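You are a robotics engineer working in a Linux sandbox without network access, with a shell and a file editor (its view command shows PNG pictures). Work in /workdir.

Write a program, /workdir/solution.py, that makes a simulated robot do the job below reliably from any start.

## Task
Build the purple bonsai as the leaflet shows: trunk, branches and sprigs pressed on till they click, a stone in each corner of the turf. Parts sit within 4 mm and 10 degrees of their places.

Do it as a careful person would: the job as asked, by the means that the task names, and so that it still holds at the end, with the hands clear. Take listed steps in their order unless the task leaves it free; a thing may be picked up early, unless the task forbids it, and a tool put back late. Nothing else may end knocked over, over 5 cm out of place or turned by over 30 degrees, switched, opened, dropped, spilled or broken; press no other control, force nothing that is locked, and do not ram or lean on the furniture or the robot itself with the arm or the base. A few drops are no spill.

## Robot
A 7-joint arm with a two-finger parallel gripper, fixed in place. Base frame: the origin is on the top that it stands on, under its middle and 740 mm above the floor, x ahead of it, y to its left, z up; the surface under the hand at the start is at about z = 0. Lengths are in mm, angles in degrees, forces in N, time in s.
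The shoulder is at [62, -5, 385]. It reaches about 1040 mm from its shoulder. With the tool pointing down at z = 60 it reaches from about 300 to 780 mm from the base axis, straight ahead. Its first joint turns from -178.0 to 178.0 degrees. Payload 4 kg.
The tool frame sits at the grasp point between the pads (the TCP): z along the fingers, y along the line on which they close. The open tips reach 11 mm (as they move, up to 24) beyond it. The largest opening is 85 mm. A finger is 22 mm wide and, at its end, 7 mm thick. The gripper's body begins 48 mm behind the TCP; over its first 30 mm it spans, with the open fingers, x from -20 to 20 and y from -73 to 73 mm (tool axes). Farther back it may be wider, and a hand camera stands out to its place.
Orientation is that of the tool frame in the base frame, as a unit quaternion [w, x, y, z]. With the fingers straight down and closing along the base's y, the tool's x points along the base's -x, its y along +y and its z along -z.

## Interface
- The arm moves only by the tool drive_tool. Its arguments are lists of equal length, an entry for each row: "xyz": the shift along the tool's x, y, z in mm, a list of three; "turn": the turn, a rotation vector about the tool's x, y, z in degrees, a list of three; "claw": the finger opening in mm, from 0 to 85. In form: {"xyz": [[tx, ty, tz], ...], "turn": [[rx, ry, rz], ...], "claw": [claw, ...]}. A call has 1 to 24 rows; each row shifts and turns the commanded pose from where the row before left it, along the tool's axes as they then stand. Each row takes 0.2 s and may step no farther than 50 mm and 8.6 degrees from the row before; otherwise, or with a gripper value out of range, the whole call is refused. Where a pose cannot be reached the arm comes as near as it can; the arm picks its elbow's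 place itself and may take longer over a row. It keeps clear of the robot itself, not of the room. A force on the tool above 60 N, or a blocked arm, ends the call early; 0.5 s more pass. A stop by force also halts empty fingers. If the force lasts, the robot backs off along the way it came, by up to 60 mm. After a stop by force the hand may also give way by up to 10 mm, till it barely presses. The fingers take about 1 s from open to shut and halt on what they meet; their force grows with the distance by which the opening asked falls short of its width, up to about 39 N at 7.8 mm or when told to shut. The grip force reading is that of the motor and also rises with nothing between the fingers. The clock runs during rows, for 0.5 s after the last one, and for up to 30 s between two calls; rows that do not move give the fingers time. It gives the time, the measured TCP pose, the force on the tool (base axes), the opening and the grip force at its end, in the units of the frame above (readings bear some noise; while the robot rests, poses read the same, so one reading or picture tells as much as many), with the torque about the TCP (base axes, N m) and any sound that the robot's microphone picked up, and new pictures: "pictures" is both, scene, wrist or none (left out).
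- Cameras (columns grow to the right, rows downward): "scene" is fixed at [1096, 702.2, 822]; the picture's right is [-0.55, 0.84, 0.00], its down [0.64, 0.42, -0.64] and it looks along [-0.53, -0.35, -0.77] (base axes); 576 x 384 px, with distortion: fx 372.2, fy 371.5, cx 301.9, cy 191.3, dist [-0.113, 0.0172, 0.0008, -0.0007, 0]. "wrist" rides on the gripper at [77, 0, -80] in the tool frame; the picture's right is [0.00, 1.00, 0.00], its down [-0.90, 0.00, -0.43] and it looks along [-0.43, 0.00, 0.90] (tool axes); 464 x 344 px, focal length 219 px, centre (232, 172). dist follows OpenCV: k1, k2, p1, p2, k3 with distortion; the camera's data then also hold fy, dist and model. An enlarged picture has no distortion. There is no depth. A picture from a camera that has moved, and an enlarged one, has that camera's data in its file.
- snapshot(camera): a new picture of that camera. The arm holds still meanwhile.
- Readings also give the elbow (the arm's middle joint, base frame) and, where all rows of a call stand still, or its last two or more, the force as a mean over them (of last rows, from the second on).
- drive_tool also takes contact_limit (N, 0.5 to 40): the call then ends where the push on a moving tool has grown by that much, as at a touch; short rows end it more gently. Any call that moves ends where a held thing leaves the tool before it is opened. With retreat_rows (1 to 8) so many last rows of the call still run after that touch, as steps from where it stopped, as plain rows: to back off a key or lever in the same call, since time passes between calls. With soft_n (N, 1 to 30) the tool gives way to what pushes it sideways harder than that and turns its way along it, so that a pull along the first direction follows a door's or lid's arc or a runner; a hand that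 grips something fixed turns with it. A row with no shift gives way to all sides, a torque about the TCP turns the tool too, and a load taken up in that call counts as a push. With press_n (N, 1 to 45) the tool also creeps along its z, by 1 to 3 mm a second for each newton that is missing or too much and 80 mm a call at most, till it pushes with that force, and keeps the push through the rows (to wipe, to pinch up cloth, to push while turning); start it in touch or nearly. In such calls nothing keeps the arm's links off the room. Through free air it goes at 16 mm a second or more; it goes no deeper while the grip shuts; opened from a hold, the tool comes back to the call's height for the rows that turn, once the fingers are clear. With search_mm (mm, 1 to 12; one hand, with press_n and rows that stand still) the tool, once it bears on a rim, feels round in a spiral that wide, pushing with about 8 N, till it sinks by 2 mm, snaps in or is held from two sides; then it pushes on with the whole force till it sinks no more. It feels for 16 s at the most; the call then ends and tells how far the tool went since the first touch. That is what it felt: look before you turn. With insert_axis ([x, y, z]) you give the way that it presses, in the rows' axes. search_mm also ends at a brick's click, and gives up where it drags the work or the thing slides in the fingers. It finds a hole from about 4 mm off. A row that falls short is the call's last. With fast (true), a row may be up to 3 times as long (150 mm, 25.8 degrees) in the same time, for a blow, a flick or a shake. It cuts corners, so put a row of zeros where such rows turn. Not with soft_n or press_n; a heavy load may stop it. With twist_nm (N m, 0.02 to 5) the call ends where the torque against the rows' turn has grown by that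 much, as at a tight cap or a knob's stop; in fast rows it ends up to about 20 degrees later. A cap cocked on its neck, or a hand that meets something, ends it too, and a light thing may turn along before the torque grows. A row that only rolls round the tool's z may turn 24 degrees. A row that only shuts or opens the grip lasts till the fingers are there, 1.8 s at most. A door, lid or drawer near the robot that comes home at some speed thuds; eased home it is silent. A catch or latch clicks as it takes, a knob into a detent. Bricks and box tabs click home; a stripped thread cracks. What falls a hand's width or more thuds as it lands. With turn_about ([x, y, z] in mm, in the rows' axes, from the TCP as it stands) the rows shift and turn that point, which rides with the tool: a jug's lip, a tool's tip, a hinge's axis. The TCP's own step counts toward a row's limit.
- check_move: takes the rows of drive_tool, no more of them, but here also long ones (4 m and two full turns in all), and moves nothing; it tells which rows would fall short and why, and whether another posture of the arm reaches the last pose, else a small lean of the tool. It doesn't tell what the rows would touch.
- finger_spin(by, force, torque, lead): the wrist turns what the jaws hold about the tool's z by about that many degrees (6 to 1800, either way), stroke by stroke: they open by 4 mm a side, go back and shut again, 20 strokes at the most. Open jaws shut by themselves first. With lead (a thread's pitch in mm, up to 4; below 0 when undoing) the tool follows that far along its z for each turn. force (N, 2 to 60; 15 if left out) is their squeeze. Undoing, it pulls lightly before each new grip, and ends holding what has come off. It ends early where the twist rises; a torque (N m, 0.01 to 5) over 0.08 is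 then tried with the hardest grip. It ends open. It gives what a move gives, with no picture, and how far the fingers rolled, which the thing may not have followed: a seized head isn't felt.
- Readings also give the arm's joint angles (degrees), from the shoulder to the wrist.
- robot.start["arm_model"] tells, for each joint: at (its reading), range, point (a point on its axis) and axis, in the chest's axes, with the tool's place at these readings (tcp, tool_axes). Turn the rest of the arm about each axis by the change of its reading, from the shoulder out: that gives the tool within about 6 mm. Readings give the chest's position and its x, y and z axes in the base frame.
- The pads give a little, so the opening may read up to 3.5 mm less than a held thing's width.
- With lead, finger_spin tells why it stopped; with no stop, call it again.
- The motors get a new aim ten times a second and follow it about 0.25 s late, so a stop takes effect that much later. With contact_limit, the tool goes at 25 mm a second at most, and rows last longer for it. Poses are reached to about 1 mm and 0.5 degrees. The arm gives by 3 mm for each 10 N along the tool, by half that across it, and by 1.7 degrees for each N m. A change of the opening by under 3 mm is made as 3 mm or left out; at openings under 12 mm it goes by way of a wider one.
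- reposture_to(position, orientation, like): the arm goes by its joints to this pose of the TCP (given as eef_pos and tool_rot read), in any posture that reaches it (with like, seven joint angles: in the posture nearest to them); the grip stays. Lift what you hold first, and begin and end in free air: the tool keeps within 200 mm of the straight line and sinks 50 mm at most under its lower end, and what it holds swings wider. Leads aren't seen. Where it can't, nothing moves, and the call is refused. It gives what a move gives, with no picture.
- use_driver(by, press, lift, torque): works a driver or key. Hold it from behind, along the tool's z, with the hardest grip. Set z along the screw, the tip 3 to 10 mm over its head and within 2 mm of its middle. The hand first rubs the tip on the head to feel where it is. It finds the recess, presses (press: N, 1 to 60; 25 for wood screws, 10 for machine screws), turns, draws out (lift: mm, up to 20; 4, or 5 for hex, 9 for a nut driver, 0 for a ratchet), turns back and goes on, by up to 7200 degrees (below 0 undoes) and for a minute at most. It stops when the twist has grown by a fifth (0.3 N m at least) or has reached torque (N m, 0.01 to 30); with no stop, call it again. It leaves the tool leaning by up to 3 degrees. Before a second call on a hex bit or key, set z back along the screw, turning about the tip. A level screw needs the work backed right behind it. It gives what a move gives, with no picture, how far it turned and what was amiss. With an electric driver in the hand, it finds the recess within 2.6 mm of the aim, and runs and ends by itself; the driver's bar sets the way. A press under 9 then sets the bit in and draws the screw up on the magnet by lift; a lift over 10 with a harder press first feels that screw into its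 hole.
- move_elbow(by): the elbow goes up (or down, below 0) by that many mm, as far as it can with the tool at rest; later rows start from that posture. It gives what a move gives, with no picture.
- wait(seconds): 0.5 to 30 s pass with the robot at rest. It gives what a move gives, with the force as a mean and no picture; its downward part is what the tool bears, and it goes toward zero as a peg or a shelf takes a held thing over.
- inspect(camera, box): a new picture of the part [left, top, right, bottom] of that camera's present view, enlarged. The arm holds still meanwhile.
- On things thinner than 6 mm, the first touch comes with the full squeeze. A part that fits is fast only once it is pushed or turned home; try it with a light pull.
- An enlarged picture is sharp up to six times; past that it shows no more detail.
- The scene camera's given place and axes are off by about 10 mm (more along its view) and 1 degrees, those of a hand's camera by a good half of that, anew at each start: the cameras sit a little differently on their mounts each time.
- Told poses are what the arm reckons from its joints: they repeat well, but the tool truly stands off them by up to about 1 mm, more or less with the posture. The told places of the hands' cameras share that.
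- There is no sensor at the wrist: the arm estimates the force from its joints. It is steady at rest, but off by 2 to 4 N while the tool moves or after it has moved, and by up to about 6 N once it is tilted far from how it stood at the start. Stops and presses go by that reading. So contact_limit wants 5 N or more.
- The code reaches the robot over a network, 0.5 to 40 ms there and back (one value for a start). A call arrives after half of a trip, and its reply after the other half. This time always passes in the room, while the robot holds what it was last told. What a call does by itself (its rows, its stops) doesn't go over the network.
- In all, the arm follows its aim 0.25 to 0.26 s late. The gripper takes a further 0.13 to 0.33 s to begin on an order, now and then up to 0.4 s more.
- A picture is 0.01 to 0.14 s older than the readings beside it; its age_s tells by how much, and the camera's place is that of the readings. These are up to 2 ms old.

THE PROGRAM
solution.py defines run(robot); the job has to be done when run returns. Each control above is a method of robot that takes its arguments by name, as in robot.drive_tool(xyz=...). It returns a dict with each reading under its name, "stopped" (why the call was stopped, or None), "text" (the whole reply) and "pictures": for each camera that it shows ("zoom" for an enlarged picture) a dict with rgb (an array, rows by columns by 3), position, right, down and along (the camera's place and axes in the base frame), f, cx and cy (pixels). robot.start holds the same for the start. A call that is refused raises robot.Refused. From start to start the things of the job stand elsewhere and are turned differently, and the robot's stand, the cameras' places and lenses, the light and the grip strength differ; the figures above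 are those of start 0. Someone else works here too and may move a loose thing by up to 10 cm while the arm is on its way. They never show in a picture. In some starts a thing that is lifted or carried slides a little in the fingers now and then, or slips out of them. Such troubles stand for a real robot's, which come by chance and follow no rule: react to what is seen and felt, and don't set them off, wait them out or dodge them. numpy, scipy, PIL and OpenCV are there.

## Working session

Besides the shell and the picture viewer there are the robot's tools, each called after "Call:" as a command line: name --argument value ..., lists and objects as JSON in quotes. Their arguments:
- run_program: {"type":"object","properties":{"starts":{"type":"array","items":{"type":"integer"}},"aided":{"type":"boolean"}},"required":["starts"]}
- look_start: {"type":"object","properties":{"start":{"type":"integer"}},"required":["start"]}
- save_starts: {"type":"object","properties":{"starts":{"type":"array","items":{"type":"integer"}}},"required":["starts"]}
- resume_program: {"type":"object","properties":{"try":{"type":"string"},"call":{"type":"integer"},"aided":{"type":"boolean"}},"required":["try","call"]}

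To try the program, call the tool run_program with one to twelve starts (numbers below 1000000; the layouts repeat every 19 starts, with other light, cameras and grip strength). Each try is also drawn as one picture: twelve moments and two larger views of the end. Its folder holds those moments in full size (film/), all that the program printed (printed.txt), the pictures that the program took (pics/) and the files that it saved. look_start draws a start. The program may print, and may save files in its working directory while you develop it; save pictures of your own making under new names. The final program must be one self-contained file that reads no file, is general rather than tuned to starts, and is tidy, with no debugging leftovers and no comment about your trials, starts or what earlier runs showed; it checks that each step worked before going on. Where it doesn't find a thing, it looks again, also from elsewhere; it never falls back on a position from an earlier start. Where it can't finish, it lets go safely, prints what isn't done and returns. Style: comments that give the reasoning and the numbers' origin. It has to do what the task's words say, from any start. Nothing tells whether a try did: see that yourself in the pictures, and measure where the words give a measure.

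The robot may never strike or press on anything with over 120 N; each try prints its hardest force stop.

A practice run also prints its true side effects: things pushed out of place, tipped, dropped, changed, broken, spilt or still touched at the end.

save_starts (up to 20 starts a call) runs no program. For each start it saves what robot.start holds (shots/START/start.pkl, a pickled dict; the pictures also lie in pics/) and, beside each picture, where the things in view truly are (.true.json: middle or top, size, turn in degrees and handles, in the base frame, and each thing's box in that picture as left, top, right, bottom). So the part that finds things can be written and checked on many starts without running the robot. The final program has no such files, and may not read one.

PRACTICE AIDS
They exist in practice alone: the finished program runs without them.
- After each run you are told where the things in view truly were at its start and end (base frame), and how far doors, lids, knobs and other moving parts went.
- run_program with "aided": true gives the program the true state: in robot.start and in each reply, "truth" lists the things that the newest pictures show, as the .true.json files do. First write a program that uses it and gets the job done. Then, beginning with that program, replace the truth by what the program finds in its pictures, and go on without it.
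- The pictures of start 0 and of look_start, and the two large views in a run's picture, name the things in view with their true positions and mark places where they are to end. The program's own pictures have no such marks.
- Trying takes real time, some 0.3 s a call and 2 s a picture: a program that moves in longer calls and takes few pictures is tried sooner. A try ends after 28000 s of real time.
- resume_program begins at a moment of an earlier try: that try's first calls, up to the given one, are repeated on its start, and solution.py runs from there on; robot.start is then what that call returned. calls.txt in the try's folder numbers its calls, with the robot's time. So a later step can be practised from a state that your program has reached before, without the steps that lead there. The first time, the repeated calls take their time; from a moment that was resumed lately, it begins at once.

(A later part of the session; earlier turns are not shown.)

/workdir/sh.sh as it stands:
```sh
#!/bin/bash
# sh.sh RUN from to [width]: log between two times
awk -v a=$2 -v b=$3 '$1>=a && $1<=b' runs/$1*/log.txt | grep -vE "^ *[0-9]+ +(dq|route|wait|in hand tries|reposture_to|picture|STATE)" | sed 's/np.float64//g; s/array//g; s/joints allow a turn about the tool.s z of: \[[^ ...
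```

```bash
cd /workdir && cat src/90_job*
```

```text
# ---------------------------------------------------------------- building

FAULTS = (Trouble, ValueError, IndexError)  # the latter two come from fits that find nothing to go by
PATIENCE = 30  # how many mishaps are put right before the job is given up


class Guess:
    """The odds of where a held part's home truly is, from where the cameras put it. The hand camera errs by some 3 mm
    along its line of sight. Touches narrow it down: a peg slides in from 1 mm off, from 2.5 mm off it still gets
    2.2 mm deep into the socket's mouth, and from 7.5 mm off a pin misses a stem altogether."""

    AXIS = np.arange(-7.2, 7.3, 0.4)
    HOMES = block(AXIS, AXIS, AXIS).reshape(-1, len(AXIS), 3)  # places x heights

    def __init__(self, depth, sight, across):
        self.flat = depth + 0.8  # the height over home at which the part's flat end is felt to bear on the peg
        spread = 9 * np.outer(sight, sight) + np.diag([across, across, 1.2]) ** 2
        self.odds = (1 + np.sum(self.HOMES @ np.linalg.inv(spread) * self.HOMES, -1) / 6) ** -4.5

    def best(self):
        """The place that is most worth trying."""
        off = cdist(self.HOMES[:, 0], self.HOMES[:, 0])
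        k = np.argmax((np.exp(-off ** 2) + 0.1 * (off < 2.5) - 0.3 * (off > 7.5)) @ self.odds.sum(1))
        return np.average(self.HOMES[k], 0, self.odds[off[k] < 1.5].sum(0))

    def stuck_at(self, place):
        off = norm(self.HOMES[..., :2] - place[:2])
        height = self.HOMES[..., 2] + self.flat - 2.2 * np.exp(-(off / 2.6) ** 8)
        self.odds *= (np.exp(-0.5 * ((place[2] - height) / 0.5) ** 2) * (off < 8.3) + 0.03) * (1 - 0.85 * np.exp(-off ** 4))

    def missed_at(self, place):
        self.odds *= (norm(self.HOMES[..., :2] - place[:2]) > 6.8) + 0.01


class Job(Handler):
    mishaps = 0

    def line_up(self, step, place):
        """Brings the held part 8 mm over its peg and measures both: the hand camera sees finely across its line of
        sight, the scene camera makes up for the rest. Returns the tool pose at which the part is home,
        and a guess at its error."""
        arm, held, height = self.arm, self.held, step.depth + 8
        arm.glide(shifted(self.planter.pose @ place @ inv(held.pose), height * UP), 8)
        DEV["tag"] = "lineup"  # DEV
        radius = {SPRIG: 30, STONE: 70}.get(step.kind, 60)
        views = [arm.look(apply(self.planter.pose @ place, [0, 0, height]), radius, camera) for camera in ("wrist", "scene")]
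        before = held.pose  # DEV
        save("lineup%d" % views[0].number, dict(held=held.pose, pivot=held.pivot, planter=self.planter.pose, place=place, step=step.name, built=[(s.name, s.measured) for s in self.built], opening=arm.opening, truth=DEV.get("truth")))  # DEV
        target = self.measure_mates(place, views, radius)
        log("line up: held", (held.pose - before)[:3, 3], rotvec(held.pose[:3, :3] @ before[:3, :3].T), "match %.2f" % held.match, held.seen_in, "target", ((target.pose - self.planter.pose) @ place)[:3, 3], "match %.2f" % target.match, target.seen_in, "pic", views[0].number); note_truth(held, arm.tool)  # DEV
        sight = unit(arm.tool[:3, :3] @ (held.pose - arm.mount)[:3, 3])
        clear = step.kind is SPRIG and target.match > 0.3 and min(held.seen_in[0], target.seen_in[0]) > 18
        return (target.pose if target.match > 0.3 else self.planter.pose) @ place @ inv(held.pose), Guess(step.depth, sight, 0.6 if clear else 1.5)

    def measure_mates(self, place, views, radius):
        """Fits the held part and the tree: first as a whole, then only round the place, as each joint has some play."""
        held, scene = self.held, views[1]
        target = self.assembly((2, 2, 0.7, 0.2, 0.2, 0.7), place[:3, 3])
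        fit([target], [view.behind([held]) for view in views[:1]], (5, 3, 2, 1.2))
        registered = scene.behind([held])
        registered.play = 2 * SCENE_PLAY
        fit([Body(target.shape, target.pose)], [registered], (6, 4, 2.5, 1.5, 1))
        scene.pose, scene.play = registered.fitted, SCENE_PLAY / 2
        target.play, target.focus = 0.6 * target.play, radius
        held.play = hold_play(held.kind)
        fit([held, target], views, (6, 5, 4, 3, 2, 1.2, 0.8, 0.6))
        return target

    def enter(self, step, home, guess):
        """Lowers the held part onto its peg, and returns the tool pose at which it is home, or None. While it bears
        on the peg's end, it is lifted and tried a little aside: rubbing would drag the planter or tip the part."""
        arm = self.arm
        heights = np.r_[step.depth + np.arange(2, -4, -1), np.arange(step.depth - 5, -6, -2)]
        for _ in range(10):
            aside = guess.best()
            at = shifted(home, aside)
            arm.aim = arm.tool
            arm.glide(shifted(at, (step.depth + 3.5) * UP), 3)
            arm.drive([shifted(at, height * UP) for height in heights], contact_limit=6)
            touch = arm.tool
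            log("touch at", (arm.tool - home)[:3, 3], "aimed", aside)  # DEV
            for force in (7, 11):  # it may only have met the socket's chamfer; while it sinks, it is on its way
                if (arm.tool - at)[2, 3] > step.depth / 3 and arm.opening > 2.5 and (force == 7 or (touch - arm.tool)[2, 3] > 1.2):
                    arm.push(force)
                    log("pushed to", (arm.tool - home)[:3, 3])  # DEV
            if not self.holding():
                raise Trouble(f"the {step.kind.name} has slipped out of the fingers")
            height = (arm.tool - at)[2, 3]
            if height > 0.55 * step.depth:
                guess.stuck_at((touch - home)[:3, 3])
            elif height < -4 or step.kind is SPRIG and norm(aside[:2]) > 2 and not self.sits(step):
                guess.missed_at((touch - home)[:3, 3])
            else:
                return at
            arm.line(shifted(arm.aim, max(step.depth + 5 - height, 5) * UP), 4)
        return None

    def sits(self, step):
        """Whether the held part, which has not clicked, is on its peg. The hand sinks just as far if a branch tips in
        the fingers, or if a sprig slides down beside its pin and leaves the green bare."""
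        DEV["tag"] = "sits"  # DEV
        arm, held, seat = self.arm, self.held, self.planter.pose @ step.seat
        if step.kind is SPRIG:
            pin = apply(seat, np.outer((5, 7, 9), UP))
            shown = [arm.look(pin[1], 30, camera).probe("green", pin, 2.5).mean() for camera in ("wrist", "scene")]
            log("pin shows", shown)  # DEV
            return max(shown) < 0.2
        found = find_in_hand(held, arm.look(apply(arm.tool, held.middle), held.kind.reach + 12), arm.opening)
        log("sits", found, "%.1f %.1f" % gap(arm.tool @ held.pose, seat))  # DEV
        return not found or np.all(np.less(gap(arm.tool @ held.pose, seat), (step.depth - 3, 12)))

    def put(self, step):
        """Carries the held part to its place, leaves it there and, if the grip allows, presses it home."""
        arm, held = self.arm, self.held
        self.watch_planter()
        for _ in range(2):  # a part that has slid in the fingers on the way wants another pose of the hand
            before = held.pose
            goal = self.bring(self.planter.pose @ step.seat @ step.ways, 2 * step.ways[:, 2, 3], step.kind is SPRIG)
            self.measure_held()
            if np.all(np.less(gap(before, held.pose), (4, 6))):
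                break
        clicks, place = arm.clicks, inv(self.planter.pose) @ goal
        for _ in range(3):
            home, guess = self.line_up(step, place)
            if step.kind is STONE:
                arm.aim = arm.tool
                arm.line(shifted(home, -0.8 * UP), 2, contact_limit=10)  # let go in the air, it spins
                log("stone left at", (arm.tool - home)[:3, 3], place[2, 3] - TURF)  # DEV
                break
            seated = self.enter(step, home, guess)
            if seated is not None and off_axis(inv(held.pose)) < 16.5:  # as by the trunk's stem; from farther out a press would tilt it
                arm.press((9, 13, 17, 22, 28), clicks, min(arm.tool[2, 3] - 3.5, seated[2, 3] - 2.5))
            step.fast = arm.clicks > clicks
            if step.fast or seated is not None and self.sits(step):
                break
            arm.line(shifted(arm.aim, (home[2, 3] + step.depth + 14 - arm.aim[2, 3]) * UP), 4)
            self.measure_held()
        else:
            raise Trouble(f"the {step.name} does not go on")
        self.built.append(step)
        self.let_go()

    def press_from_above(self, step):
        """The pads slide on a smooth part from about 20 N on. Fingertips that stand on it need no friction."""
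        arm, presses, clicks = self.arm, step.kind.presses, self.arm.clicks
        width, obstacles = presses["width"][0], self.obstacles()
        opening = width + 8 * (width > 0)
        tools = shifted(self.planter.pose @ step.seat @ presses["tool"], 5 * UP)
        cost, q = rate_grips(self.kin, obstacles, tools, np.full(len(tools), opening), 0, arm.joints, 0)
        cost += presses["cost"]
        log("presses", np.sort(cost)[:4], np.argmin(cost))  # DEV
        arm.grip(opening)
        k = self.travel(q, tools @ pose([0, 0, -BACK_OFF]), cost, obstacles)
        if k is None:
            raise Trouble(f"the {step.name} cannot be reached from above")
        arm.glide(tools[k] @ pose([0, 0, -15]), 12)
        arm.line(tools[k], 3, contact_limit=10)
        if width:  # shut any sooner, the fingers would close over a limb and tilt it
            arm.grip(width + 3)
            arm.push(8)
            arm.grip(0)
        arm.press((8, 14, 20, 27, 35, 45), clicks, arm.tool[2, 3] - 12)
        step.fast = arm.clicks > clicks
        arm.grip(opening)
        arm.line(tools[k], 4)
        arm.line(tools[k] @ pose([0, 0, -BACK_OFF]), 12)

    def check(self, step):
        """Measures a part against the planter: a stone to see that it is in its place, a trunk or a branch because
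        its turn matters for the parts that go on it. What is not there counts as loose again."""
        DEV["tag"] = "after"  # DEV
        kind, views = step.kind, []
        middle = apply(self.planter.pose @ step.seat, kind.middle)
        for count in range(4):
            self.vantage(middle, 250, views, (88, 70, 55) if kind is not SPRIG else (55, 42, 30), steep=kind is STONE and not views)
            views.append(self.arm.look(middle, kind.reach + 55))
            if count:
                part = Part(kind, self.planter.pose @ step.seat, (3, 3, 0.3, 0.5, 0.5, 8) if kind is STONE else (0.6, 0.6, 0.6, 0.7, 0.7, 2))
                self.built.remove(step)
                part.pivot, base = np.zeros(3), self.assembly((2, 2, 0.3, 0.05, 0.05, 1))
                self.built.append(step)
                fit([part, base], views, (6, 4, 3, 2, 1.2, 0.8, 0.6))
                seen = inv(base.pose) @ part.pose
                log("check", (seen - step.seat)[:3, 3], rotvec(seen[:3, :3] @ step.seat[:3, :3].T), "match %.2f %.2f" % (part.match, base.match), "base", (base.pose - self.planter.pose)[:3, 3]); note_truth(part)  # DEV
                if base.match < 0.3:
                    self.follow_planter(views)
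                elif part.match > 0.35:
                    break
        # Of the 4 mm and 10 degrees that are allowed, a little is kept for the error of measuring.
        if part.match > 0.2 and np.all(np.less(gap(seen, step.seat), (3.2, 6.5))):
            step.measured = step.seat if kind is STONE else seen
        elif kind is STONE or not step.fast:
            self.built.remove(step)
            self.loose.append(part)
            raise Trouble(f"the {step.name} is not in its place")

    def review(self):
        """Looks over the whole tree: a falling part may have moved a stone, or the hand may have brushed a sprig off."""
        DEV["tag"] = "review"  # DEV
        views = self.look_round(apply(self.planter.pose, [0, 0, 200]), 330, 170, 3, (55, 42, 30))
        self.follow_planter(views)
        for step, part in list(zip(self.built, self.tree())):
            if step.kind is SPRIG:
                log("review", step.name, "%.2f" % presence(part, views))  # DEV
            if step.kind is STONE or step.kind is SPRIG and presence(part, views) < 0.3:
                self.attempt(self.check, step, tries=1)

    def fit_on(self, step):
        """Does what is left to do of a step."""
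        if step not in self.built:
            if self.stale or len(self.loose) + len(self.built) < min(self.counted, PART_COUNT):
                self.survey()
            self.fetch(step)
            dump(self, "held%d" % len(self.built))  # DEV
            self.put(step)
        if not step.fast:
            dump(self, "set%d" % len(self.built))  # DEV
            self.press_from_above(step)
        if step.kind is not SPRIG or not step.fast:
            self.check(step)
        if not step.fast:
            raise Trouble(f"the {step.name} does not click")

    def attempt(self, action, *arguments, tries=6):
        """Tries an action till it works, putting right what goes wrong in between."""
        for _ in range(tries):
            try:
                self.recover()
                return action(*arguments)
            except FAULTS as trouble:
                log("TROUBLE", trouble); isinstance(trouble, Trouble) or log(traceback.format_exc())  # DEV
                self.surveyed and dump(self, "trouble%d" % self.mishaps)  # DEV
                self.mishaps += 1
                if self.mishaps >= PATIENCE:
                    raise

    def left(self, steps):
        return [step for step in steps if not (step in self.built and step.fast)]

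    def build(self, steps):
        """A step that will not work is tried again in the next round, when the table is clearer."""
        if RESUME: self.attempt = lambda *a, f=self.attempt, **k: delattr(self, "attempt")  # DEV
        self.attempt(lambda: self.survey(self.calibrate()), tries=3)
        if not self.counted:
            raise Trouble("the parts are not to be found")
        dump(self, "bench")  # DEV
        for _ in range(3):
            for step in self.left(steps):
                if steps.index(step) > STOP: return  # DEV
                if steps.index(step) in SKIP: continue  # DEV
                if step.mate is None or not self.left([step.mate]):
                    log("=====", step.name)  # DEV
                    self.attempt(self.fit_on, step)
                    dump(self, "done%d" % steps.index(step))  # DEV
            self.attempt(self.review, tries=2)
            if SKIP: return  # DEV
            if not self.left(steps):
                return

    def leave(self):
        """Empties the hand and takes it well away from the tree."""
        try:
            if self.holding():
                self.lay_down()
            self.held = None
            self.vantage(apply(self.planter.pose, [0, 0, 150]), 400)
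        except FAULTS:
            if self.holding():  # set it down right here
                self.arm.line(shifted(self.arm.aim, -self.arm.aim[2, 3] * UP), contact_limit=5)
                self.let_go()


def run(robot):
    DEV["robot"] = robot; DEV["start"] = robot.start  # DEV
    if RESUME: robot = Resumed(robot)  # DEV
    steps, job = leaflet_steps(), Job(robot)
    if RESUME: job = load(robot.real, RESUME, steps)  # DEV
    HOOK(job, steps)  # DEV
    try:
        job.build(steps)
    except FAULTS as trouble:
        print("Stopped:", trouble)
    except Exception as e: print(repr(e)); log(traceback.format_exc())  # DEV
    save("views", DEV["views"])  # DEV
    if job.surveyed:
        job.leave()
    left = [step.name for step in job.left(steps)]
    print(len(left), "left,", job.mishaps, "mishaps"); return  # DEV
    print("Not done: " + ", ".join(left) if left else "The bonsai is built.")
```

```bash
cd /workdir && ./sh.sh 032_start22 100 480 170
```

```text
 125 trunk [((0.57), (0.41), ([ 772., -617.,   35.])), ((0.5), (0.34), ([ 768., -613.,   44.])), ((0.11), (0.02), ([1121., -458.,   62.])), ((0.13), (0.06), ([ 880., -234
 140 long branch [((0.59), (0.45), ([ 775., -423.,   50.])), ((0.3), (0.17), ([ 686., -316.,   21.])), ((0.48), (0.39), ([ 841., -294.,   31.])), ((0.14), (0.06), ([1124.
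 149 short branch [((0.5), (0.26), ([ 688., -315.,   24.])), ((0.61), (0.39), ([ 842., -297.,   32.])), ((0.32), (0.24), ([ 779., -428.,   49.])), ((0.12), (0.05), ([1125
 151 forked branch [((0.85), (0.51), ([ 690., -314.,   22.]))]
 151 stock [('sprig', 441, -141, 21, 90), ('sprig', 514, -55, 21, 90), ('sprig', 359, -120, 21, 90), ('sprig', 655, -54, 21, 90), ('sprig', 487, 63, 23, 38), ('sprig', 29
 151 ===== stone 1
 151 ranks [1.6 1.4 1.7 3.1]
 172 stock [('stone', 711, -95, 10, 0)] 18
 173 located match 0.64 120
 173    truth [711.0, -97.0, 10.0] -149.0 0 err [0.2 2.4 0. ] az -151 tilt 0
 173 pick 12 seat 28 both 12 best 1.5
 173 drive_tool {} -> t137 [686.8, -162.5, 137.6] F[-0.2, -2.9, 2.4] w35.9 
 176 grip 7 cost 1.5 width 27.0 z in part [ 0.  0. -1.] at [-0. -0. 32.] z [-0. -0. -1.]
 176 sharpened 0.5 0.4 match 0.85 264
 176    truth [711.0, -97.0, 10.0] -149.0 0 err [0.1 3.  0. ] az -151 tilt 0
 177 drive_tool {} -> t145 [710.8, -94.3, 69.8] F[-0.2, -0.4, 2.3] w35.9 
 178 drive_tool {'contact_limit': 7} -> t147 [711.7, -94.2, 31.9] F[0.5, -0.6, -0.4] w35.9 
 179 drive_tool {} -> t148 [711.6, -94.1, 32.0] F[0.3, -0.4, 0.1] w26.5 
 182 drive_tool {'contact_limit': 25} -> t152 [711.0, -94.1, 72.0] F[0.8, -1.4, 0.5] w26.0 
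 183 in hand [-0.2 -2.4 -0.4] [ 0.1 -0.6  0.9] match 0.86 101
 183    truth [710.0, -96.0, 50.0] -151.0 0 err [-0.8  4.   0.4] az -152 tilt 1
 183 watch [-0.1  0.  -0. ] 0.1 match 0.63 112
 183 bring [3.1 5.1 6.2 7.5] 0 False
 187 in hand [-0.1  1.1  0.1] [ 0.2 -1.2 -3.4] match 0.63 90
 187    truth [609.0, -148.0, 107.0] -137.0 1 err [-0.   2.9 -0.6] az -134 tilt 1
 188 drive_tool {} -> t158 [608.7, -145.6, 96.7] F[-0.2, -2.7, 1.0] w26.0 
 189 line up: held [ 0.5 -0.8 -0.3] [ 0.2 -0.6  1.3] match 0.60 [32  3] target [-3.3 -1.1  0.2] match 0.32 [10 23] pic 23
 189    truth [608.0, -147.0, 75.0] -140.0 2 err [-0.1  3.7  0.3] az -138 tilt 1
 190 drive_tool {'contact_limit': 10} -> t160 [605.6, -148.4, 88.5] F[0.2, 0.4, 0.2] w26.0 
 190 stone left at [ 0.4 -0.3 -0.2] -2.1316282072803006e-14
 191 drive_tool {} -> t161 [605.4, -148.4, 88.4] F[-0.6, 0.1, -0.8] w30.7 
 192 drive_tool {} -> t163 [602.3, -150.3, 158.0] F[0.9, -2.7, -0.6] w30.7 
 199 check [3.2 2.9 0.1] [-0.1  0.  -5.2] match 0.60 0.71 base [-1.7  1.2 -0.2]
 199    truth [606.0, -149.0, 66.0] -143.0 0 err [0.  1.3 1. ] az -142 tilt 0
 199 TROUBLE the stone 1 is not in its place
 199 ranks [6.]
 207 stock [('stone', 606, -148, 66, 0)] 18
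 207 located match 0.60 117
 207    truth [606.0, -149.0, 66.0] -143.0 0 err [ 0.7  1.1 -0.1] az -145 tilt 0
 207 pick 8 seat 28 both 6 best 6.0
 208 drive_tool {} -> t192 [538.0, -188.0, 189.3] F[2.2, -5.0, -1.1] w44.7 
 210 grip 21 cost 6.0 width 35.0 z in part [ 0.  -0.3 -1. ] at [-0.   5.4 30.1] z [-0.1  0.2 -1. ]
 211 sharpened 0.6 1.5 match 0.67 265
 211    truth [606.0, -149.0, 66.0] -143.0 0 err [ 1.4  1.1 -0.1] az -143 tilt 0
 212 drive_tool {} -> t198 [616.0, -159.6, 122.4] F[1.6, -2.2, 2.8] w44.7 
 213 drive_tool {'contact_limit': 7} -> t201 [609.7, -152.5, 85.7] F[-1.4, -3.6, 5.6] w44.5 
 215 drive_tool {} -> t203 [610.6, -152.2, 85.9] F[-0.5, -2.5, 3.4] w35.9 
 217 drive_tool {'contact_limit': 25} -> t206 [610.5, -151.7, 125.4] F[0.8, 0.6, -0.9] w35.9 
 219 in hand [ 3.2 -2.5 -2.1] [ 7.2  6.2 12.9] match 0.54 118
 219    truth [608.0, -149.0, 105.0] -144.0 0 err [2.3 0.9 1.2] az -157 tilt 7
 220 watch [-0.4 -0.2 -0. ] 0.2 match 0.48 67
 220 bring [ 4.1  6.1  8.1 10.1] 0 False
 222 in hand [ 0.9 -0.2 -0.4] [ 0.1 -0.7  2.4] match 0.65 116
 222    truth [605.0, -146.0, 107.0] -123.0 7 err [3.9 1.1 0.1] az -139 tilt 1
 223 drive_tool {} -> t212 [610.9, -147.9, 93.8] F[0.2, 0.4, 2.7] w35.9 
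 224 line up: held [ 0.1  0.1 -0.3] [ 0.2 -1.3 -2.1] match 0.51 [25  0] target [ 3.   0.6 -0.3] match 0.45 [39 14] pic 33
 224    truth [605.0, -146.0, 75.0] -121.0 7 err [3.7 1.  0.5] az -135 tilt 2
 225 drive_tool {'contact_limit': 10} -> t213 [611.8, -146.9, 86.4] F[-1.3, -0.9, 4.5] w35.9 
 225 stone left at [-1.  -0.5  1.2] -2.1316282072803006e-14
 226 drive_tool {} -> t214 [610.9, -148.0, 85.3] F[-3.6, -2.6, 3.5] w41.1 
 227 drive_tool {} -> t217 [633.6, -156.3, 150.6] F[-0.7, -0.5, -0.5] w41.1 
 234 check [1.9 0.6 0.4] [-0.   0.1 10.9] match 0.84 0.74 base [-3.2  1.  -0.3]
 234    truth [605.0, -146.0, 66.0] -123.0 0 err [-1.1  0.6  1.2] az -126 tilt 0
 234 TROUBLE the stone 1 is not in its place
 234 ranks [5.4]
 239 stock [('stone', 604, -146, 66, 0)] 18
 239 located match 0.86 118
 239    truth [605.0, -146.0, 66.0] -123.0 0 err [-1.   0.4  0. ] az -126 tilt 0
 239 pick 4 seat 28 both 4 best 6.2
 239 drive_tool {} -> t241 [655.6, -65.9, 178.1] F[-2.0, -0.7, -0.1] w44.5 
 242 grip 26 cost 6.2 width 35.0 z in part [-0.   0.3 -1. ] at [ 0.  -5.4 30.1] z [ 0.2 -0.2 -1. ]
 242 sharpened 0.7 0.5 match 0.89 263
 242    truth [605.0, -146.0, 66.0] -123.0 0 err [-1.5 -0.1  0. ] az -125 tilt 0
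 243 drive_tool {} -> t248 [591.3, -137.2, 122.9] F[1.4, -1.0, 0.5] w44.5 
 244 drive_tool {'contact_limit': 7} -> t250 [599.7, -142.6, 85.7] F[0.5, -3.1, 1.0] w44.5 
 245 drive_tool {} -> t252 [599.6, -142.6, 85.9] F[0.5, -3.0, 1.1] w35.6 
 248 drive_tool {'contact_limit': 25} -> t255 [599.4, -143.0, 125.8] F[1.8, -1.1, -3.0] w35.6 
 249 in hand [ 1.1 -0.2  0.5] [-0.  -0.2  1. ] match 0.53 112
 249    truth [604.0, -147.0, 106.0] -123.0 0 err [-1.5  0.8 -0.9] az -126 tilt 0
 250 watch [-0.7  0.1 -0. ] 0.1 match 0.53 118
 250 bring [ 5.5  7.5  8.3 10.3] 0 False
 253 in hand [-0.9 -1.8 -0. ] [ 1.3 -0.   2.9] match 0.62 113
 253    truth [610.0, -146.0, 108.0] -134.0 0 err [-2.6 -0.5 -1. ] az -140 tilt 1
 254 drive_tool {} -> t260 [605.6, -139.3, 95.6] F[0.9, 0.8, 1.2] w35.6 
 255 line up: held [-1.2 -0.   0.2] [ 0.4 -1.3 -2.1] match 0.65 [40 17] target [-1.9  0.6 -0.2] match 0.22 [ 4 21] pic 43
 255    truth [610.0, -144.0, 76.0] -130.0 1 err [-1.6 -1.2 -0.7] az -135 tilt 2
 257 drive_tool {'contact_limit': 10} -> t262 [605.4, -139.0, 89.7] F[-1.8, -0.1, 5.6] w35.6 
 257 stone left at [-0.   0.2  2.1] -2.1316282072803006e-14
 258 drive_tool {} -> t264 [605.2, -138.9, 89.6] F[1.5, -0.4, -0.5] w41.1 
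 259 drive_tool {} -> t266 [593.2, -128.4, 154.7] F[1.4, -3.9, -0.9] w41.1 
 271 check [-2.6  1.9  0.6] [-0.   0.1  1.6] match 0.50 0.69 base [-1.8  1.2 -0.5]
 271    truth [610.0, -143.0, 66.0] -136.0 0 err [-0.5 -0.   1.2] az -136 tilt 0
 271 TROUBLE the stone 1 is not in its place
 271 ranks [7.6]
 280 stock [('stone', 611, -142, 66, 0)] 18
 280 located match 0.50 117
 280    truth [610.0, -143.0, 66.0] -136.0 0 err [ 0.7  0.8 -0. ] az -147 tilt 0
 280 pick 0 seat 28 both 0 best inf
 281 TROUBLE the stone is out of reach
 281 ranks [64]
 288 stock [('stone', 611, -142, 66, 0)] 18
 288 located match 0.49 117
 288    truth [610.0, -143.0, 66.0] -136.0 0 err [ 0.9  0.9 -0.1] az -147 tilt 0
 288 pick 0 seat 28 both 0 best inf
 288 TROUBLE the stone is out of reach
 288 ranks [68]
 296 stock [('stone', 611, -142, 66, 0)] 18
 296 located match 0.52 118
 296    truth [610.0, -143.0, 66.0] -136.0 0 err [ 1.1  1.  -0. ] az -150 tilt 0
 296 pick 2 seat 28 both 2 best 8.7
 296 drive_tool {} -> t330 [542.4, -182.4, 188.4] F[0.6, -5.5, -1.6] w35.9 
 300 grip 16 cost 8.7 width 27.0 z in part [ 0.3  0.  -1. ] at [-6.7 -0.  35.2] z [-0.2 -0.1 -1. ]
 300 sharpened 1.4 4.4 match 0.60 255
 300    truth [610.0, -143.0, 66.0] -136.0 0 err [ 1.   2.3 -0.1] az -145 tilt 0
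 301 drive_tool {} -> t338 [624.7, -130.7, 128.1] F[0.4, 1.2, 2.0] w35.9 
 302 drive_tool {'contact_limit': 7} -> t340 [617.0, -137.2, 90.6] F[-0.6, -0.3, 3.9] w35.9 
 303 drive_tool {} -> t341 [621.1, -135.3, 99.1] F[-0.9, 0.9, 11.1] w0.0 
 305 drive_tool {} -> t344 [621.3, -135.7, 99.0] F[0.3, -2.5, 0.6] w35.9 
 306 drive_tool {} -> t346 [631.7, -126.8, 158.4] F[-0.1, 0.0, -0.9] w35.9 
 306 TROUBLE the fingers did not get round the stone
 306 ===== stone 2
 307 ranks [ 1.5  1.5  3.3 72. ]
 316 stock [('stone', 597, 8, 10, 0)] 18
 316 located match 0.64 119
 316    truth [598.0, 7.0, 10.0] 60.0 0 err [-1.7  0.8  0. ] az 58 tilt 0
 316 pick 29 seat 24 both 24 best 1.6
 320 grip 7 cost 1.6 width 27.0 z in part [ 0.  0. -1.] at [-0. -0. 32.] z [-0. -0. -1.]
 321 TROUBLE the stone has been moved
 321 ranks [ 1.4  3.3 72.   5.4]
 328 stock [('stone', 551, 100, 10, 0)] 18
 328 located match 0.58 120
 328    truth [551.0, 100.0, 10.0] -6.0 0 err [ 0.2 -0.4 -0. ] az -8 tilt 0
 328 pick 24 seat 24 both 22 best 1.5
 330 grip 2 cost 1.5 width 27.0 z in part [ 0. -0. -1.] at [ 0.  0. 32.] z [ 0. -0. -1.]
 330 sharpened 1.5 0.8 match 0.68 264
 330    truth [551.0, 100.0, 10.0] -6.0 0 err [0.5 1.1 0. ] az -8 tilt 0
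 331 drive_tool {} -> t394 [551.5, 101.6, 69.7] F[1.6, -1.5, -0.1] w35.9 
 332 drive_tool {'contact_limit': 7} -> t396 [551.1, 101.2, 31.7] F[-0.2, -2.4, 2.3] w35.9 
 333 drive_tool {} -> t397 [551.3, 101.1, 31.8] F[-0.2, -2.8, 2.3] w26.8 
 336 drive_tool {'contact_limit': 25} -> t401 [551.2, 101.0, 71.7] F[0.7, -2.4, -1.1] w26.8 
 337 in hand [-0.1 -3.  -0.2] [ 0.2 -2.  -0.4] match 0.95 108
 337    truth [551.0, 101.0, 50.0] -7.0 1 err [ 0.9  2.8 -0.2] az -8 tilt 2
 338 watch [-0.3  0.1 -0. ] 0.0 match 0.65 131
 338 bring [3.3 5.3 6.4 7.7] 0 False
 346 in hand [0.2 0.  0. ] [ 0.2 -0.1  1.9] match 0.87 108
 346    truth [653.0, -192.0, 107.0] -136.0 2 err [ 1.2 -2.1  0.1] az -139 tilt 0
 347 drive_tool {} -> t412 [653.6, -191.2, 96.6] F[0.1, -2.3, 2.1] w26.5 
 348 line up: held [-0.  -0.2  0.1] [-0.1 -0.3  1.3] match 0.31 [20  0] target [ 1.  -1.1  0.2] match 0.56 [74  0] pic 63
 348    truth [653.0, -192.0, 75.0] -134.0 2 err [ 1.7 -2.2 -0.1] az -138 tilt 0
 350 drive_tool {'contact_limit': 10} -> t414 [654.7, -192.6, 88.2] F[1.2, -0.5, 1.8] w26.5 
 350 stone left at [ 0.5 -0.2 -0.8] -2.842170943040401e-14
 351 drive_tool {} -> t415 [653.6, -192.2, 88.1] F[-1.1, 1.0, 0.5] w32.0 
 352 drive_tool {} -> t417 [656.7, -191.6, 158.2] F[1.3, -1.8, 0.2] w32.0 
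 357 check [0.5 0.3 0.4] [-0.   0.   0.6] match 0.59 0.73 base [ 0.2  1.5 -0.4]
 357    truth [653.0, -193.0, 66.0] -135.0 0 err [ 1.4 -0.6  1.1] az -137 tilt 0
 357 ===== stone 3
 357 ranks [ 3.7 72.   5.6]
 365 stock [('stone', 452, -316, 10, 0)] 17
 365 located match 0.82 117
 365    truth [452.0, -315.0, 10.0] -19.0 0 err [-0.1 -0.8 -0.1] az -21 tilt 0
 365 pick 1 seat 30 both 1 best 4.1
 366 drive_tool {} -> t438 [433.9, -248.9, 140.6] F[2.0, 1.4, -1.8] w43.9 
 375 grip 23 cost 4.1 width 35.0 z in part [ 0.   0.3 -1. ] at [-0.  -5.4 30.1] z [ 0.1  0.2 -1. ]
 376 sharpened 1.6 0.2 match 0.80 265
 376    truth [452.0, -315.0, 10.0] -19.0 0 err [-1.   0.6 -0.1] az -20 tilt 0
 377 drive_tool {} -> t460 [445.7, -328.6, 66.8] F[-1.3, -3.8, 2.5] w43.9 
 378 drive_tool {'contact_limit': 7} -> t462 [448.8, -319.6, 29.8] F[0.4, -3.9, 2.1] w43.9 
 379 drive_tool {} -> t464 [448.9, -319.6, 29.8] F[0.3, -3.8, 2.2] w35.6 
 382 drive_tool {'contact_limit': 25} -> t467 [449.2, -319.3, 69.4] F[1.2, -3.6, -0.2] w35.6 
 384 in hand [ 0.9 -3.6 -0.2] [ 1.4  1.3 -0.8] match 0.91 119
 384    truth [451.0, -314.0, 50.0] -18.0 0 err [-2.6  1.7  0. ] az -19 tilt 2
 384 watch [-0.3  0.1 -0. ] 0.0 match 0.67 129
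 384 bring [ 9.9 10.7 12.7 13.6] 2 False
 387    REFUSED hop [-48.9  47.  -13.9  95.2 -47.4  16.  118.6] [-49.2  47.4 -25.3 101.9 -80.9  -9.9 109.6]
 389    REFUSED hop [-46.   46.3 -20.2 102.  -78.6  -6.5 105.3] [ -49.8   47.9  -37.2  108.5 -113.4  -36.1   99.9]
 394 in hand [ 0.6 -0.2 -0.3] [ 0.4  0.4 -0.2] match 0.95 118
 394    truth [497.0, -248.0, 109.0] -136.0 2 err [3.2 2.6 0.6] az -137 tilt 1
 396 drive_tool {} -> t480 [493.1, -242.7, 95.7] F[0.0, -1.4, 1.5] w35.6 
 397 line up: held [ 0.5  0.1 -0.9] [0.  0.2 1.2] match 0.73 [47 13] target [ 2.1  0.9 -0.2] match 0.76 [38 52] pic 73
 397    truth [496.0, -247.0, 76.0] -136.0 2 err [3.4 1.4 1.3] az -138 tilt 0
 398 drive_tool {'contact_limit': 10} -> t482 [495.1, -241.8, 87.0] F[1.2, -1.0, 2.6] w35.6 
 398 stone left at [-0.3 -0.2 -0.3] 1.9999999999999787
 399 drive_tool {} -> t483 [495.9, -241.4, 87.6] F[1.8, 0.5, 0.9] w41.1 
 401 drive_tool {} -> t485 [486.2, -228.4, 155.3] F[1.1, 0.1, -2.0] w41.1 
 408 check [ 0.5 -2.8 -0. ] [ 0.1 -0.  -0.8] match 0.59 0.73 base [ 1.7 -2.7 -0.1]
 408    truth [498.0, -246.0, 66.0] -136.0 0 err [ 0.8 -0.   0.9] az -138 tilt 0
 408 ===== stone 4
 408 ranks [72.   6.2]
 417 stock [('stone', 599, 8, 10, 0)] 16
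 417 located match 0.78 118
 417    truth [598.0, 7.0, 10.0] 60.0 0 err [ 1.1  0.7 -0.1] az 60 tilt 0
 417 pick 29 seat 28 both 28 best 2.3
 418 drive_tool {} -> t515 [545.1, 86.5, 120.7] F[0.6, 1.4, -0.5] w35.9 
 424 grip 2 cost 2.3 width 27.0 z in part [ 0. -0. -1.] at [ 0.  0. 32.] z [-0. -0. -1.]
 425 sharpened 0.3 1.3 match 0.43 262
 425    truth [598.0, 7.0, 10.0] 60.0 0 err [ 0.9  0.9 -0.1] az 59 tilt 0
 426 drive_tool {} -> t526 [598.3, 8.2, 70.2] F[1.8, -1.3, 2.4] w35.9 
 427 drive_tool {'contact_limit': 7} -> t528 [598.7, 8.0, 31.6] F[2.1, -2.0, 2.2] w35.9 
 428 drive_tool {} -> t529 [598.9, 8.0, 31.8] F[1.2, -1.5, 2.2] w26.5 
 432 drive_tool {'contact_limit': 25} -> t532 [598.5, 7.9, 71.4] F[-0.6, -1.0, -1.7] w26.5 
 433 in hand [-0.4 -3.1 -0.2] [-0.3 -1.9  1. ] match 0.96 107
 433    truth [598.0, 7.0, 50.0] 60.0 0 err [-2.   2.4 -0.2] az 58 tilt 2
 434 watch [-0.3  0.  -0. ] 0.0 match 0.69 131
 434 bring [3.2 4.3 6.3 7.6] 0 False
 450 in hand [ 0.3  0.2 -0.2] [ 1.  -0.4  1.7] match 0.69 108
 450    truth [544.0, -294.0, 107.0] -136.0 2 err [ 1.1 -1.2  0.4] az -139 tilt 1
 452 drive_tool {} -> t548 [544.7, -292.5, 96.7] F[0.8, -0.4, 2.6] w26.5 
 453 line up: held [-0.3 -0.5  0.3] [ 0.2 -0.7  0.2] match 0.60 [36  3] target [-1.2  0.6 -0.1] match 0.58 [20 18] pic 83
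 453    truth [544.0, -293.0, 75.0] -134.0 3 err [ 1.9 -2.2 -0.1] az -137 tilt 1
 455 drive_tool {'contact_limit': 10} -> t550 [543.8, -292.2, 88.2] F[0.1, -0.5, 2.3] w26.5 
 455 stone left at [ 0.3 -0.5 -0.6] -2.1316282072803006e-14
 456 drive_tool {} -> t551 [543.5, -291.9, 87.7] F[-1.3, -0.9, -0.3] w32.0 
 457 drive_tool {} -> t554 [547.1, -289.9, 157.6] F[0.0, 0.5, -0.3] w32.0 
 462 check [ 1.9 -5.7  0.1] [0.  0.  0.3] match 0.60 0.73 base [ 2.9 -1.7 -0.1]
 462    truth [542.0, -293.0, 66.0] -135.0 0 err [ 1.2 -0.8  0.9] az -137 tilt 0
 462 TROUBLE the stone 4 is not in its place
```

```bash
cd /workdir && cat src/80_bench*
```

```text
# ---------------------------------------------------------------- the work bench: what is where, and moving over it

SPRIG_COUNT, PART_COUNT = 10, 18
BLACK_KINDS = (TRUNK, *BRANCHES.values())
ALL_KINDS = (SPRIG, STONE, *BLACK_KINDS)
LEAFLET = Shape([("white", sheet((-210.4, 210.4), (5, 306)))])
STAND_SCREEN = screen_of([block((-97, 123), (-135, 220), (50, 104)), drum(60, 0, 100, 440, 55, count=8), drum(-55, 175, 100, 600, 35, count=8)])
POT = np.vstack([rounded(117, 72, 14, RIM + 1), rounded(117, 72, 14, 56), rounded(102, 57, 14, 0)])


class Bench:
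    def __init__(self, robot):
        self.arm = Arm(robot)
        self.kin = self.arm.kin
        self.planter = self.table = self.leaflet = self.held = None
        self.boards, self.loose = [], []
        self.built = []  # the steps that are done
        self.surveyed, self.stale, self.counted = False, False, 0

    def tree(self):
        return [Part(step.kind, self.planter.pose @ step.seat) for step in self.built]

    def obstacles(self, without=None):
        """Till all things are found, the lowest 130 mm over the table count as taken, and the leaflet as larger."""
        doubt = 3 if self.surveyed else 35
        tent = np.vstack([sheet((-212 - doubt, 212 + doubt), (0, 308 + doubt)) - doubt * EY, block((-212, 212), (0, 260), [0])])
        rims = [chain_balls([(*a, 3), (*b, 3)], 8) for a, b in ((tent[0], tent[1]), (tent[1], tent[3]), (tent[3], tent[2]))]
        walls = [[0, -1, 0, TABLE_DEPTH - 45], [-1, 0, 0, TABLE_HALF + 250]]  # the bamboo wall's rails; the side wall
        things = [thing for thing in (self.planter, *self.boards, *self.loose, *self.tree()) if thing is not without]
        blocks = [np.float32([[0, 0, 1, 0 if self.surveyed else -130]]), faces(apply(self.leaflet, tent)), *STAND_BLOCKS,
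                  *(np.float32([wall] @ inv(self.table)) for wall in walls),
                  *(faces(apply(thing.pose, thing.kind.core)) for thing in things if thing.kind.core is not None)]
        balls = np.vstack([STAND_BALLS, placed_balls(self.leaflet, np.vstack(rims))] + [thing.balls for thing in things])
        if without is not None and without.on_peg:  # the peg inside it is in nobody's way
            balls = balls[norm(balls[:, :3] - apply(without.pose, [0, 0, 6])) > 13]
        return Obstacles(blocks, balls)

    def to_edge(self, points):
        """How far points are inside the table's edges."""
        x, y, _ = np.moveaxis(apply(inv(self.table), points), -1, 0)
        return np.minimum(TABLE_HALF - np.abs(x), np.minimum(y, TABLE_DEPTH - y))

    def in_planter(self, points, margin=0):
        return np.all(np.abs(apply(inv(self.planter.pose), points)[..., :2]) - margin < [110, 65], -1)

    def travel(self, postures, tools, costs, obstacles):
        """To the cheapest of these tool poses that there is a way to, in about its posture. Returns its number, or
        None. What is carried keeps off the table's edges if it can, in case it should slip."""
        load = self.held.balls if self.held else None
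        for wary in (True, False) if self.held else (False,):
            for k in np.argsort(costs)[:min(np.isfinite(costs).sum(), 6)]:
                q, miss = self.kin.refine(tools[k], postures[k])
                ends = np.array([self.arm.tool[:3, 3], tools[k, :3, 3]])

                def allowed(places):
                    return self.to_edge(places) > np.minimum(120, (self.to_edge(ends) - 25 + 0.15 * norm((places[:, None] - ends)[..., :2])).min(1))

                route = miss < 2 and find_route(self.kin, obstacles, self.arm.joints, q, round(self.arm.opening), load, allowed if wary else None)
                log("route", route and len(route), "miss %.1f" % miss, q.round(), wary)  # DEV
                if route:
                    self.arm.follow(route)
                    return k

    def vantage(self, target, distance, unlike=(), elevations=(88, 70, 55), rolled=False, steep=False):
        """Shows the hand camera a target, from a side (or with a roll) unlike that of earlier views. The target is
        put 12 degrees above the picture's middle, away from the fingers."""
        obstacles = self.obstacles()
        sides = np.vstack([heading(np.arange(0, 360, 30.0 if e < 85 else 360), e) for e in elevations])
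        sight = target + sides[:, None] * np.arange(55, distance, 12)[:, None]
        hidden = short_of(np.minimum(obstacles.ball_gap(sight, 0), obstacles.block_gap(sight)), 20) if self.surveyed else 0 * sides[:, 0]
        axes = frame_zy(-sides, EY)[:, None] @ axis_turns(UP, np.arange(0, 360, 30.0)) @ rot([-12, 0, 0])
        cameras = pose((target + distance * sides)[:, None], axes).reshape(-1, 4, 4)
        tools = cameras @ inv(self.arm.mount)
        cost, q = best_postures(self.kin, obstacles, [tools], self.arm.joints)
        cost += np.repeat(6 * hidden + 3 * steep * norm(sides[:, :2]), axes.shape[1]) + np.where(obstacles.hand_gap(tools, round(self.arm.opening)) > 25, 0, np.inf)
        for view in unlike:
            cost += 5 * short_of(angle_between(cameras[:, :3, 3] - target, view.pose[:3, 3] - target), 42)
            cost += 3 * rolled * short_of(angle_between(cameras[:, :3, 0], view.pose[:3, 0]), 80)
        if self.travel(q, tools, cost, obstacles) is None:
            if distance > 450:
                raise Trouble("no place to look from")
            self.vantage(target, distance + 90, unlike, elevations, rolled, steep)

    def look_round(self, target, distance, radius, count, elevations=(88, 70, 55), from_above=False):
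        views = []
        for _ in range(count):
            self.vantage(target, distance, views, elevations, steep=from_above and not views)
            views.append(self.arm.look(target, radius).behind([self.held] if self.held else []))
        return views

    def find_room(self, view):
        planter = self.planter.pose if self.planter else find_planter([view])
        leaflet = None if planter is None else find_leaflet([view], planter)
        if leaflet is not None:
            self.planter = self.planter or Part(PLANTER, planter, play=(15, 15, 0.5, 0.05, 0.05, 5))
            self.leaflet, self.table = leaflet, find_table([view], leaflet)
        return leaflet is not None

    def calibrate(self):
        """Finds the planter, and with it how the two cameras really sit. Returns the views."""
        arm = self.arm
        arm.glide(shifted(arm.aim, max(420 - arm.aim[2, 3], 20) * UP))  # the leaflet is 270 mm high
        if not self.find_room(arm.scene) and not self.find_room(arm.look(camera="scene")):
            raise Trouble("the planter and the leaflet are not to be seen")
        DEV["tag"] = "cal"  # DEV
        views = []
        for distance in (400, 300, 260, 330, 260, 400):
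            middle = apply(self.planter.pose, [0, 0, 60])
            self.vantage(middle, distance, views, rolled=True)
            views.append(arm.look(middle, 130 if distance < 400 else 220))
            if len(views) == 1 and (found := find_planter(views)) is not None:
                self.planter.pose = found
        arm.mount = fit([self.planter], views, (20, 15, 10, 6, 4, 3, 2, 1.2, 0.8, 0.6), NOMINAL_MOUNT)
        ends = self.planter.pose @ level_poses([0, 0, 0], 180)
        self.planter.pose = ends[probe_score(ends, DISC_PROBES, views).argmax()]
        arm.mount = fit([self.planter], views, mount=arm.mount)
        log("planter", self.planter.pose[:3, 3], azimuth_of(self.planter.pose[:3, 0]), "match", self.planter.match, probe_score(ends, DISC_PROBES, views), "mount", arm.mount[:3, 3])  # DEV
        if self.planter.match < 0.4:
            raise Trouble("the planter could not be measured")
        return views

    def screened(self, views, pot=True):
        """The views, knowing what stands in the way of the loose parts."""
        screens = [STAND_SCREEN, screen_of([sheet((-215, 215), (0, 312))], self.leaflet)] + bool(pot) * [screen_of([POT], self.planter.pose)]
        return [view.behind(screens + self.tree()) for view in views]

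    def assembly(self, play, pivot=(0, 0, 0)):
        """The planter and all that is on it, as one body. Stones lie less exactly, so they only hide things. A pin
        can still be made out through the outer leaves of a crown."""
        solids, limbs = [(COLOURS[colour], corners) for colour, corners in PLANTER.shape.solids], []
        for step in self.built:
            shape = sprig_shape(bush=0.75) if step.kind is SPRIG else step.kind.shape
            if step.kind is SPRIG:  # it covers its pin
                solids = [solid for solid in solids if solid[0] != "green" or norm(solid[1].mean(0) - step.seat[:3, 3]) > 15]
            solids += [("hidden" if step.kind is STONE else COLOURS[colour], apply(step.seat, corners)) for colour, corners in shape.solids]
            limbs += [placed_balls(step.seat, limb) for limb in shape.limbs]
        return Body(Shape(solids, limbs), self.planter.pose, play, pivot=pivot)

    def follow_planter(self, views):
        """Finds the planter again, where it was or elsewhere."""
        found = find_planter(views)
        starts = [self.planter.pose, *([] if found is None else found @ level_poses([0, 0, 0], 180))]
        bodies = []
        for start in starts:
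            if angle_between(start[:3, 0], self.planter.pose[:3, 0]) < 90:
                bodies.append(self.assembly((8, 8, 0.3, 0.05, 0.05, 4)))
                bodies[-1].pose = start
                fit(bodies[-1:], views, (12, 8, 5, 3, 2, 1.2, 0.8))
        log("follow planter", [(b.pose[:3, 3], b.match) for b in bodies])  # DEV
        best = max(bodies, key=lambda body: body.match)
        if best.match > 0.3:
            self.planter.pose = best.pose

    def watch_planter(self):
        """Someone may have moved the planter, or the hand may have dragged it. The scene camera tells."""
        DEV["tag"] = "watch"  # DEV
        middle, body = apply(self.planter.pose, [0, 0, 100]), self.assembly((4, 4, 0.3, 0.05, 0.05, 2))
        view = self.arm.look(middle, 170, "scene")
        fit([body], [view], (7, 5, 3, 2, 1.2, 0.8))
        log("watch", (body.pose - self.planter.pose)[:3, 3], "%.1f" % gap(body.pose, self.planter.pose)[1], "match %.2f" % body.match, body.seen)  # DEV
        if body.seen > 40 and (body.match < 0.3 or np.any(np.greater(gap(body.pose, self.planter.pose), (4, 2)))):
            self.follow_planter([self.arm.look(middle, 300, "scene")])
            self.follow_planter(self.look_round(apply(self.planter.pose, [0, 0, 100]), 330, 160, 2))
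            body, view.play = self.assembly(None), SCENE_DOUBT  # the tree shows that camera's own error better than the rim did
            fit([body], [view], (8, 5, 3, 2, 1.2, 0.8))
            self.arm.scene.pose = view.fitted if body.match > 0.45 else view.pose

    def survey(self, views=()):
        """Looks over both halves of the table with both cameras, and finds everything anew."""
        arm, halves = self.arm, []
        for x in (330, -370):
            DEV["tag"] = "near" if x > 0 else "far"  # DEV
            halves.append(self.look_round(apply(self.table, [x, 240, 20]), 420, 400, 3))
            DEV["tag"] = "scene"  # DEV
            close = arm.look(apply(self.planter.pose, [0, 0, 60]), 150, "scene")
            if not arm.scene_is_calibrated and (found := calibrate_scene(close, self.planter.pose)) is not None:
                arm.scene.pose, arm.scene_is_calibrated = found, True
                self.find_room(arm.scene)
            halves[-1].append(arm.look(apply(self.table, [-x, 240, 20]), 300, "scene"))
        (*near, far_scene), (*far, near_scene) = halves
        if arm.scene_is_calibrated:
            far_scene.pose = arm.scene.pose
            near, far = near + [near_scene], far + [far_scene]
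        if self.counted:
            self.follow_planter([*near, *far])
        leaflet = Body(LEAFLET, self.leaflet, (10, 10, 0.1, 0.1, 0.1, 2))
        fit([leaflet], [view.behind([screen_of([POT], self.planter.pose)]) for view in [*views, *near, *far]], (15, 10, 6, 4, 3, 2))
        log("leaflet match", leaflet.match, (leaflet.pose - self.leaflet)[:3, 3])  # DEV
        self.leaflet, self.surveyed = leaflet.pose, True
        boards = [find_board(kind, self.screened(some), apply(self.table, block(side * np.arange(100, 550, 20), np.arange(100, 450, 20), [0])))
                  for kind, some, side in zip(BOARDS, (near, far), (1, -1))]
        self.boards, self.loose = [board for board in boards if board], []
        self.take_stock([*views, *near, *far], apply(self.table, [0, 300, 0]), 800, ALL_KINDS)
        if self.built and sum(thing.kind is SPRIG for thing in self.loose + self.built) < SPRIG_COUNT:
            self.search_tree()
        self.stale, self.counted = False, len(self.loose) + len(self.built)

    def search_tree(self):
        """A sprig that has dropped may be caught between the twigs."""
        DEV["tag"] = "tree"  # DEV
        views = self.look_round(apply(self.planter.pose, [0, 0, 170]), 330, 170, 3, (55, 42, 30))
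        places = apply(self.planter.pose, block(np.arange(-150, 130, 7), np.arange(-80, 140, 7), np.arange(TURF + 33, 260, 33)))
        views = [view.behind(self.loose) for view in self.screened(views)]
        self.loose += [part for part in find_sprigs(views, places) if not any(norm(part.middle - other.middle) < 25 for other in self.tree())]

    def places(self, middle, radius):
        """A fine grid of points on the table, the boards and the turf, and which of them are in the planter."""
        places = around(middle * [1, 1, 0], radius, 7)
        on_leaflet, in_planter = apply(inv(self.leaflet), places), np.abs(apply(inv(self.planter.pose), places))
        inside = np.all(in_planter < [100, 55, 9], 1)
        free = inside | np.any(in_planter > [112, 67, 9], 1)
        free &= (self.to_edge(places) > -12) & (norm(places - middle * [1, 1, 0]) < radius)
        free &= (np.abs(on_leaflet[:, 0]) > 212) | (on_leaflet[:, 1] < -5)
        for board in self.boards:
            places[np.all(np.abs(apply(inv(board.pose), places)) <= board.kind.core[-1], 1), 2] = BOARD_TOP
        places[inside, 2] = TURF
        return places[free], inside[free]

    def take_stock(self, views, middle, radius, kinds):
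        """Finds the loose parts of these kinds round a point. They replace those that were thought to be there."""
        places, inside = self.places(middle, radius)
        outer, inner = self.screened(views), self.screened(views, pot=False)
        found, turf_too = [], bool(self.counted and inside.any())  # it is bare at first
        for kind, finder in ((SPRIG, find_sprigs), (STONE, find_stones)):
            if kind in kinds:
                found += finder(outer, places[~inside]) + (finder(inner, places[inside]) if turf_too else [])
        for some, level in [(outer, 0)] + [(inner, TURF)] * turf_too:  # the turf is dark and green too
            wanted = [kind for kind in BLACK_KINDS if kind in kinds and all(part.kind is not kind for part in self.built + found)]
            found += find_black_parts(wanted, some, level, lambda p: (self.to_edge(p) > 0) & (norm((p - middle)[:, :2]) < radius + 60)
                                      & (self.in_planter(p, 40) | (level == 0))) if wanted else []
        found = [part for part in found if not any(overlap(part, other) for other in self.tree())]

        def outdated(old):
            in_sight = sum(view.probe("open", ring(old.middle, 12, 6)).min() > 0.5 for view in outer) >= 2
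            return (any(new.kind is old.kind and (old.kind in BLACK_KINDS or norm(new.middle - old.middle) < 25) for new in found)
                    or old.kind in kinds and in_sight and norm((old.middle - middle)[:2]) < radius - 25)

        self.loose = [old for old in self.loose if not outdated(old)] + found
        for part in found:
            part.views = inner if part.middle[2] > TURF else outer
        log("stock", [(p.kind.name[:5], *p.middle.round().astype(int).tolist(), round(float(angle_between(p.pose[:3, 2], UP)))) for p in found], len(self.loose))  # DEV
        return found
```

```bash
cd /workdir && ./sh.sh 032_start22 0 100 220 | head -30; cat tmp/lu.py; python tmp/lu.py 032_start22 23 83
```

```text
   1 drive_tool {} -> t2 [547.6, 49.6, 419.7] F[0.4, -2.0, -0.9] w85.3 
  33 planter [ 576.8 -219.8    1.1] -137.12793320190647 match 0.6898395721925134 [-11.8  11.8] mount [ 80.5   1.5 -80. ]
  46 scene match 0.64
  60 leaflet match 0.6387755102040816 [-2.2 -6.   0. ]
  65 sprig board [352.5  40.8] score 0.64
  71 branch board [ 758.2 -418.9] score 1.14
from dev import *
_V={}
def lineup(run,k):
    R=glob.glob(f'/workdir/runs/{run}*')[0]
    if run not in _V: _V[run]=resumed(run)
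    V=_V[run]; L=pickle.load(open(f'{R}/lineup{k}.pkl','rb'))
    job,steps=loadjob(run,'bench')
    job.planter.pose=L['planter']; job.built=[]
    for name,seat in L['built']:
        s=[s for s in steps if s.name==name][0]; s.measured=seat; job.built.append(s)
    step=[s for s in steps if s.name==L['step']][0]
    h=Part(step.kind,L['held'],hold_play(step.kind)); h.held=True; h.pivot=L['pivot']
    if step.kind is SPRIG: h.shape=sprig_shape(min(L['opening']/40,1))
    job.held=h
    views=[copy(V[k]),copy(V[k+1])]
    return job,step,L,views
if __name__=='__main__':
    ims=[]
    for k in map(int,sys.argv[2:]):
        job,step,L,views=lineup(sys.argv[1],k)
        t=job.measure_mates(L['place'],views,30)
        print(k,L['opening'],job.held.pose[:3,3]-L['held'][:3,3],job.held.seen_in,t.seen_in, 'los',unit(apply(views[0].tool,job.held.pose[:3,3])-views[0].pose[:3,3]),unit(apply(views[0].tool,job.held.pose[:3,3])-views[1].pose[:3,3]))
        row=[]
        for v in views:
            im=show(draw(v,[job.held,t]))
            if v.fixed:
                u=v.project(apply(L['planter']@L['place'],[0,0,19]))[0].astype(int); im=cv2.resize(np.pad(im,((200,200),(200,200),(0,0)))[u[1]+200-86:u[1]+200+86,u[0]+200-116:u[0]+200+116],(464,344),interpolation=cv2.INTER_CUBIC)
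            row.append(im)
        ims.append(np.hstack(row))
    cv2.imwrite('tmp/a.png',np.vstack(ims))
23 26.0 [ 0.21 -0.73 -0.06] [31  9] [0 0] los [-0.44 -0.35 -0.83] [-0.68  0.15 -0.72]
83 26.5 [-0.22 -0.56  0.17] [36  4] [0 0] los [ 0.4   0.38 -0.83] [-0.72  0.01 -0.7 ]
```

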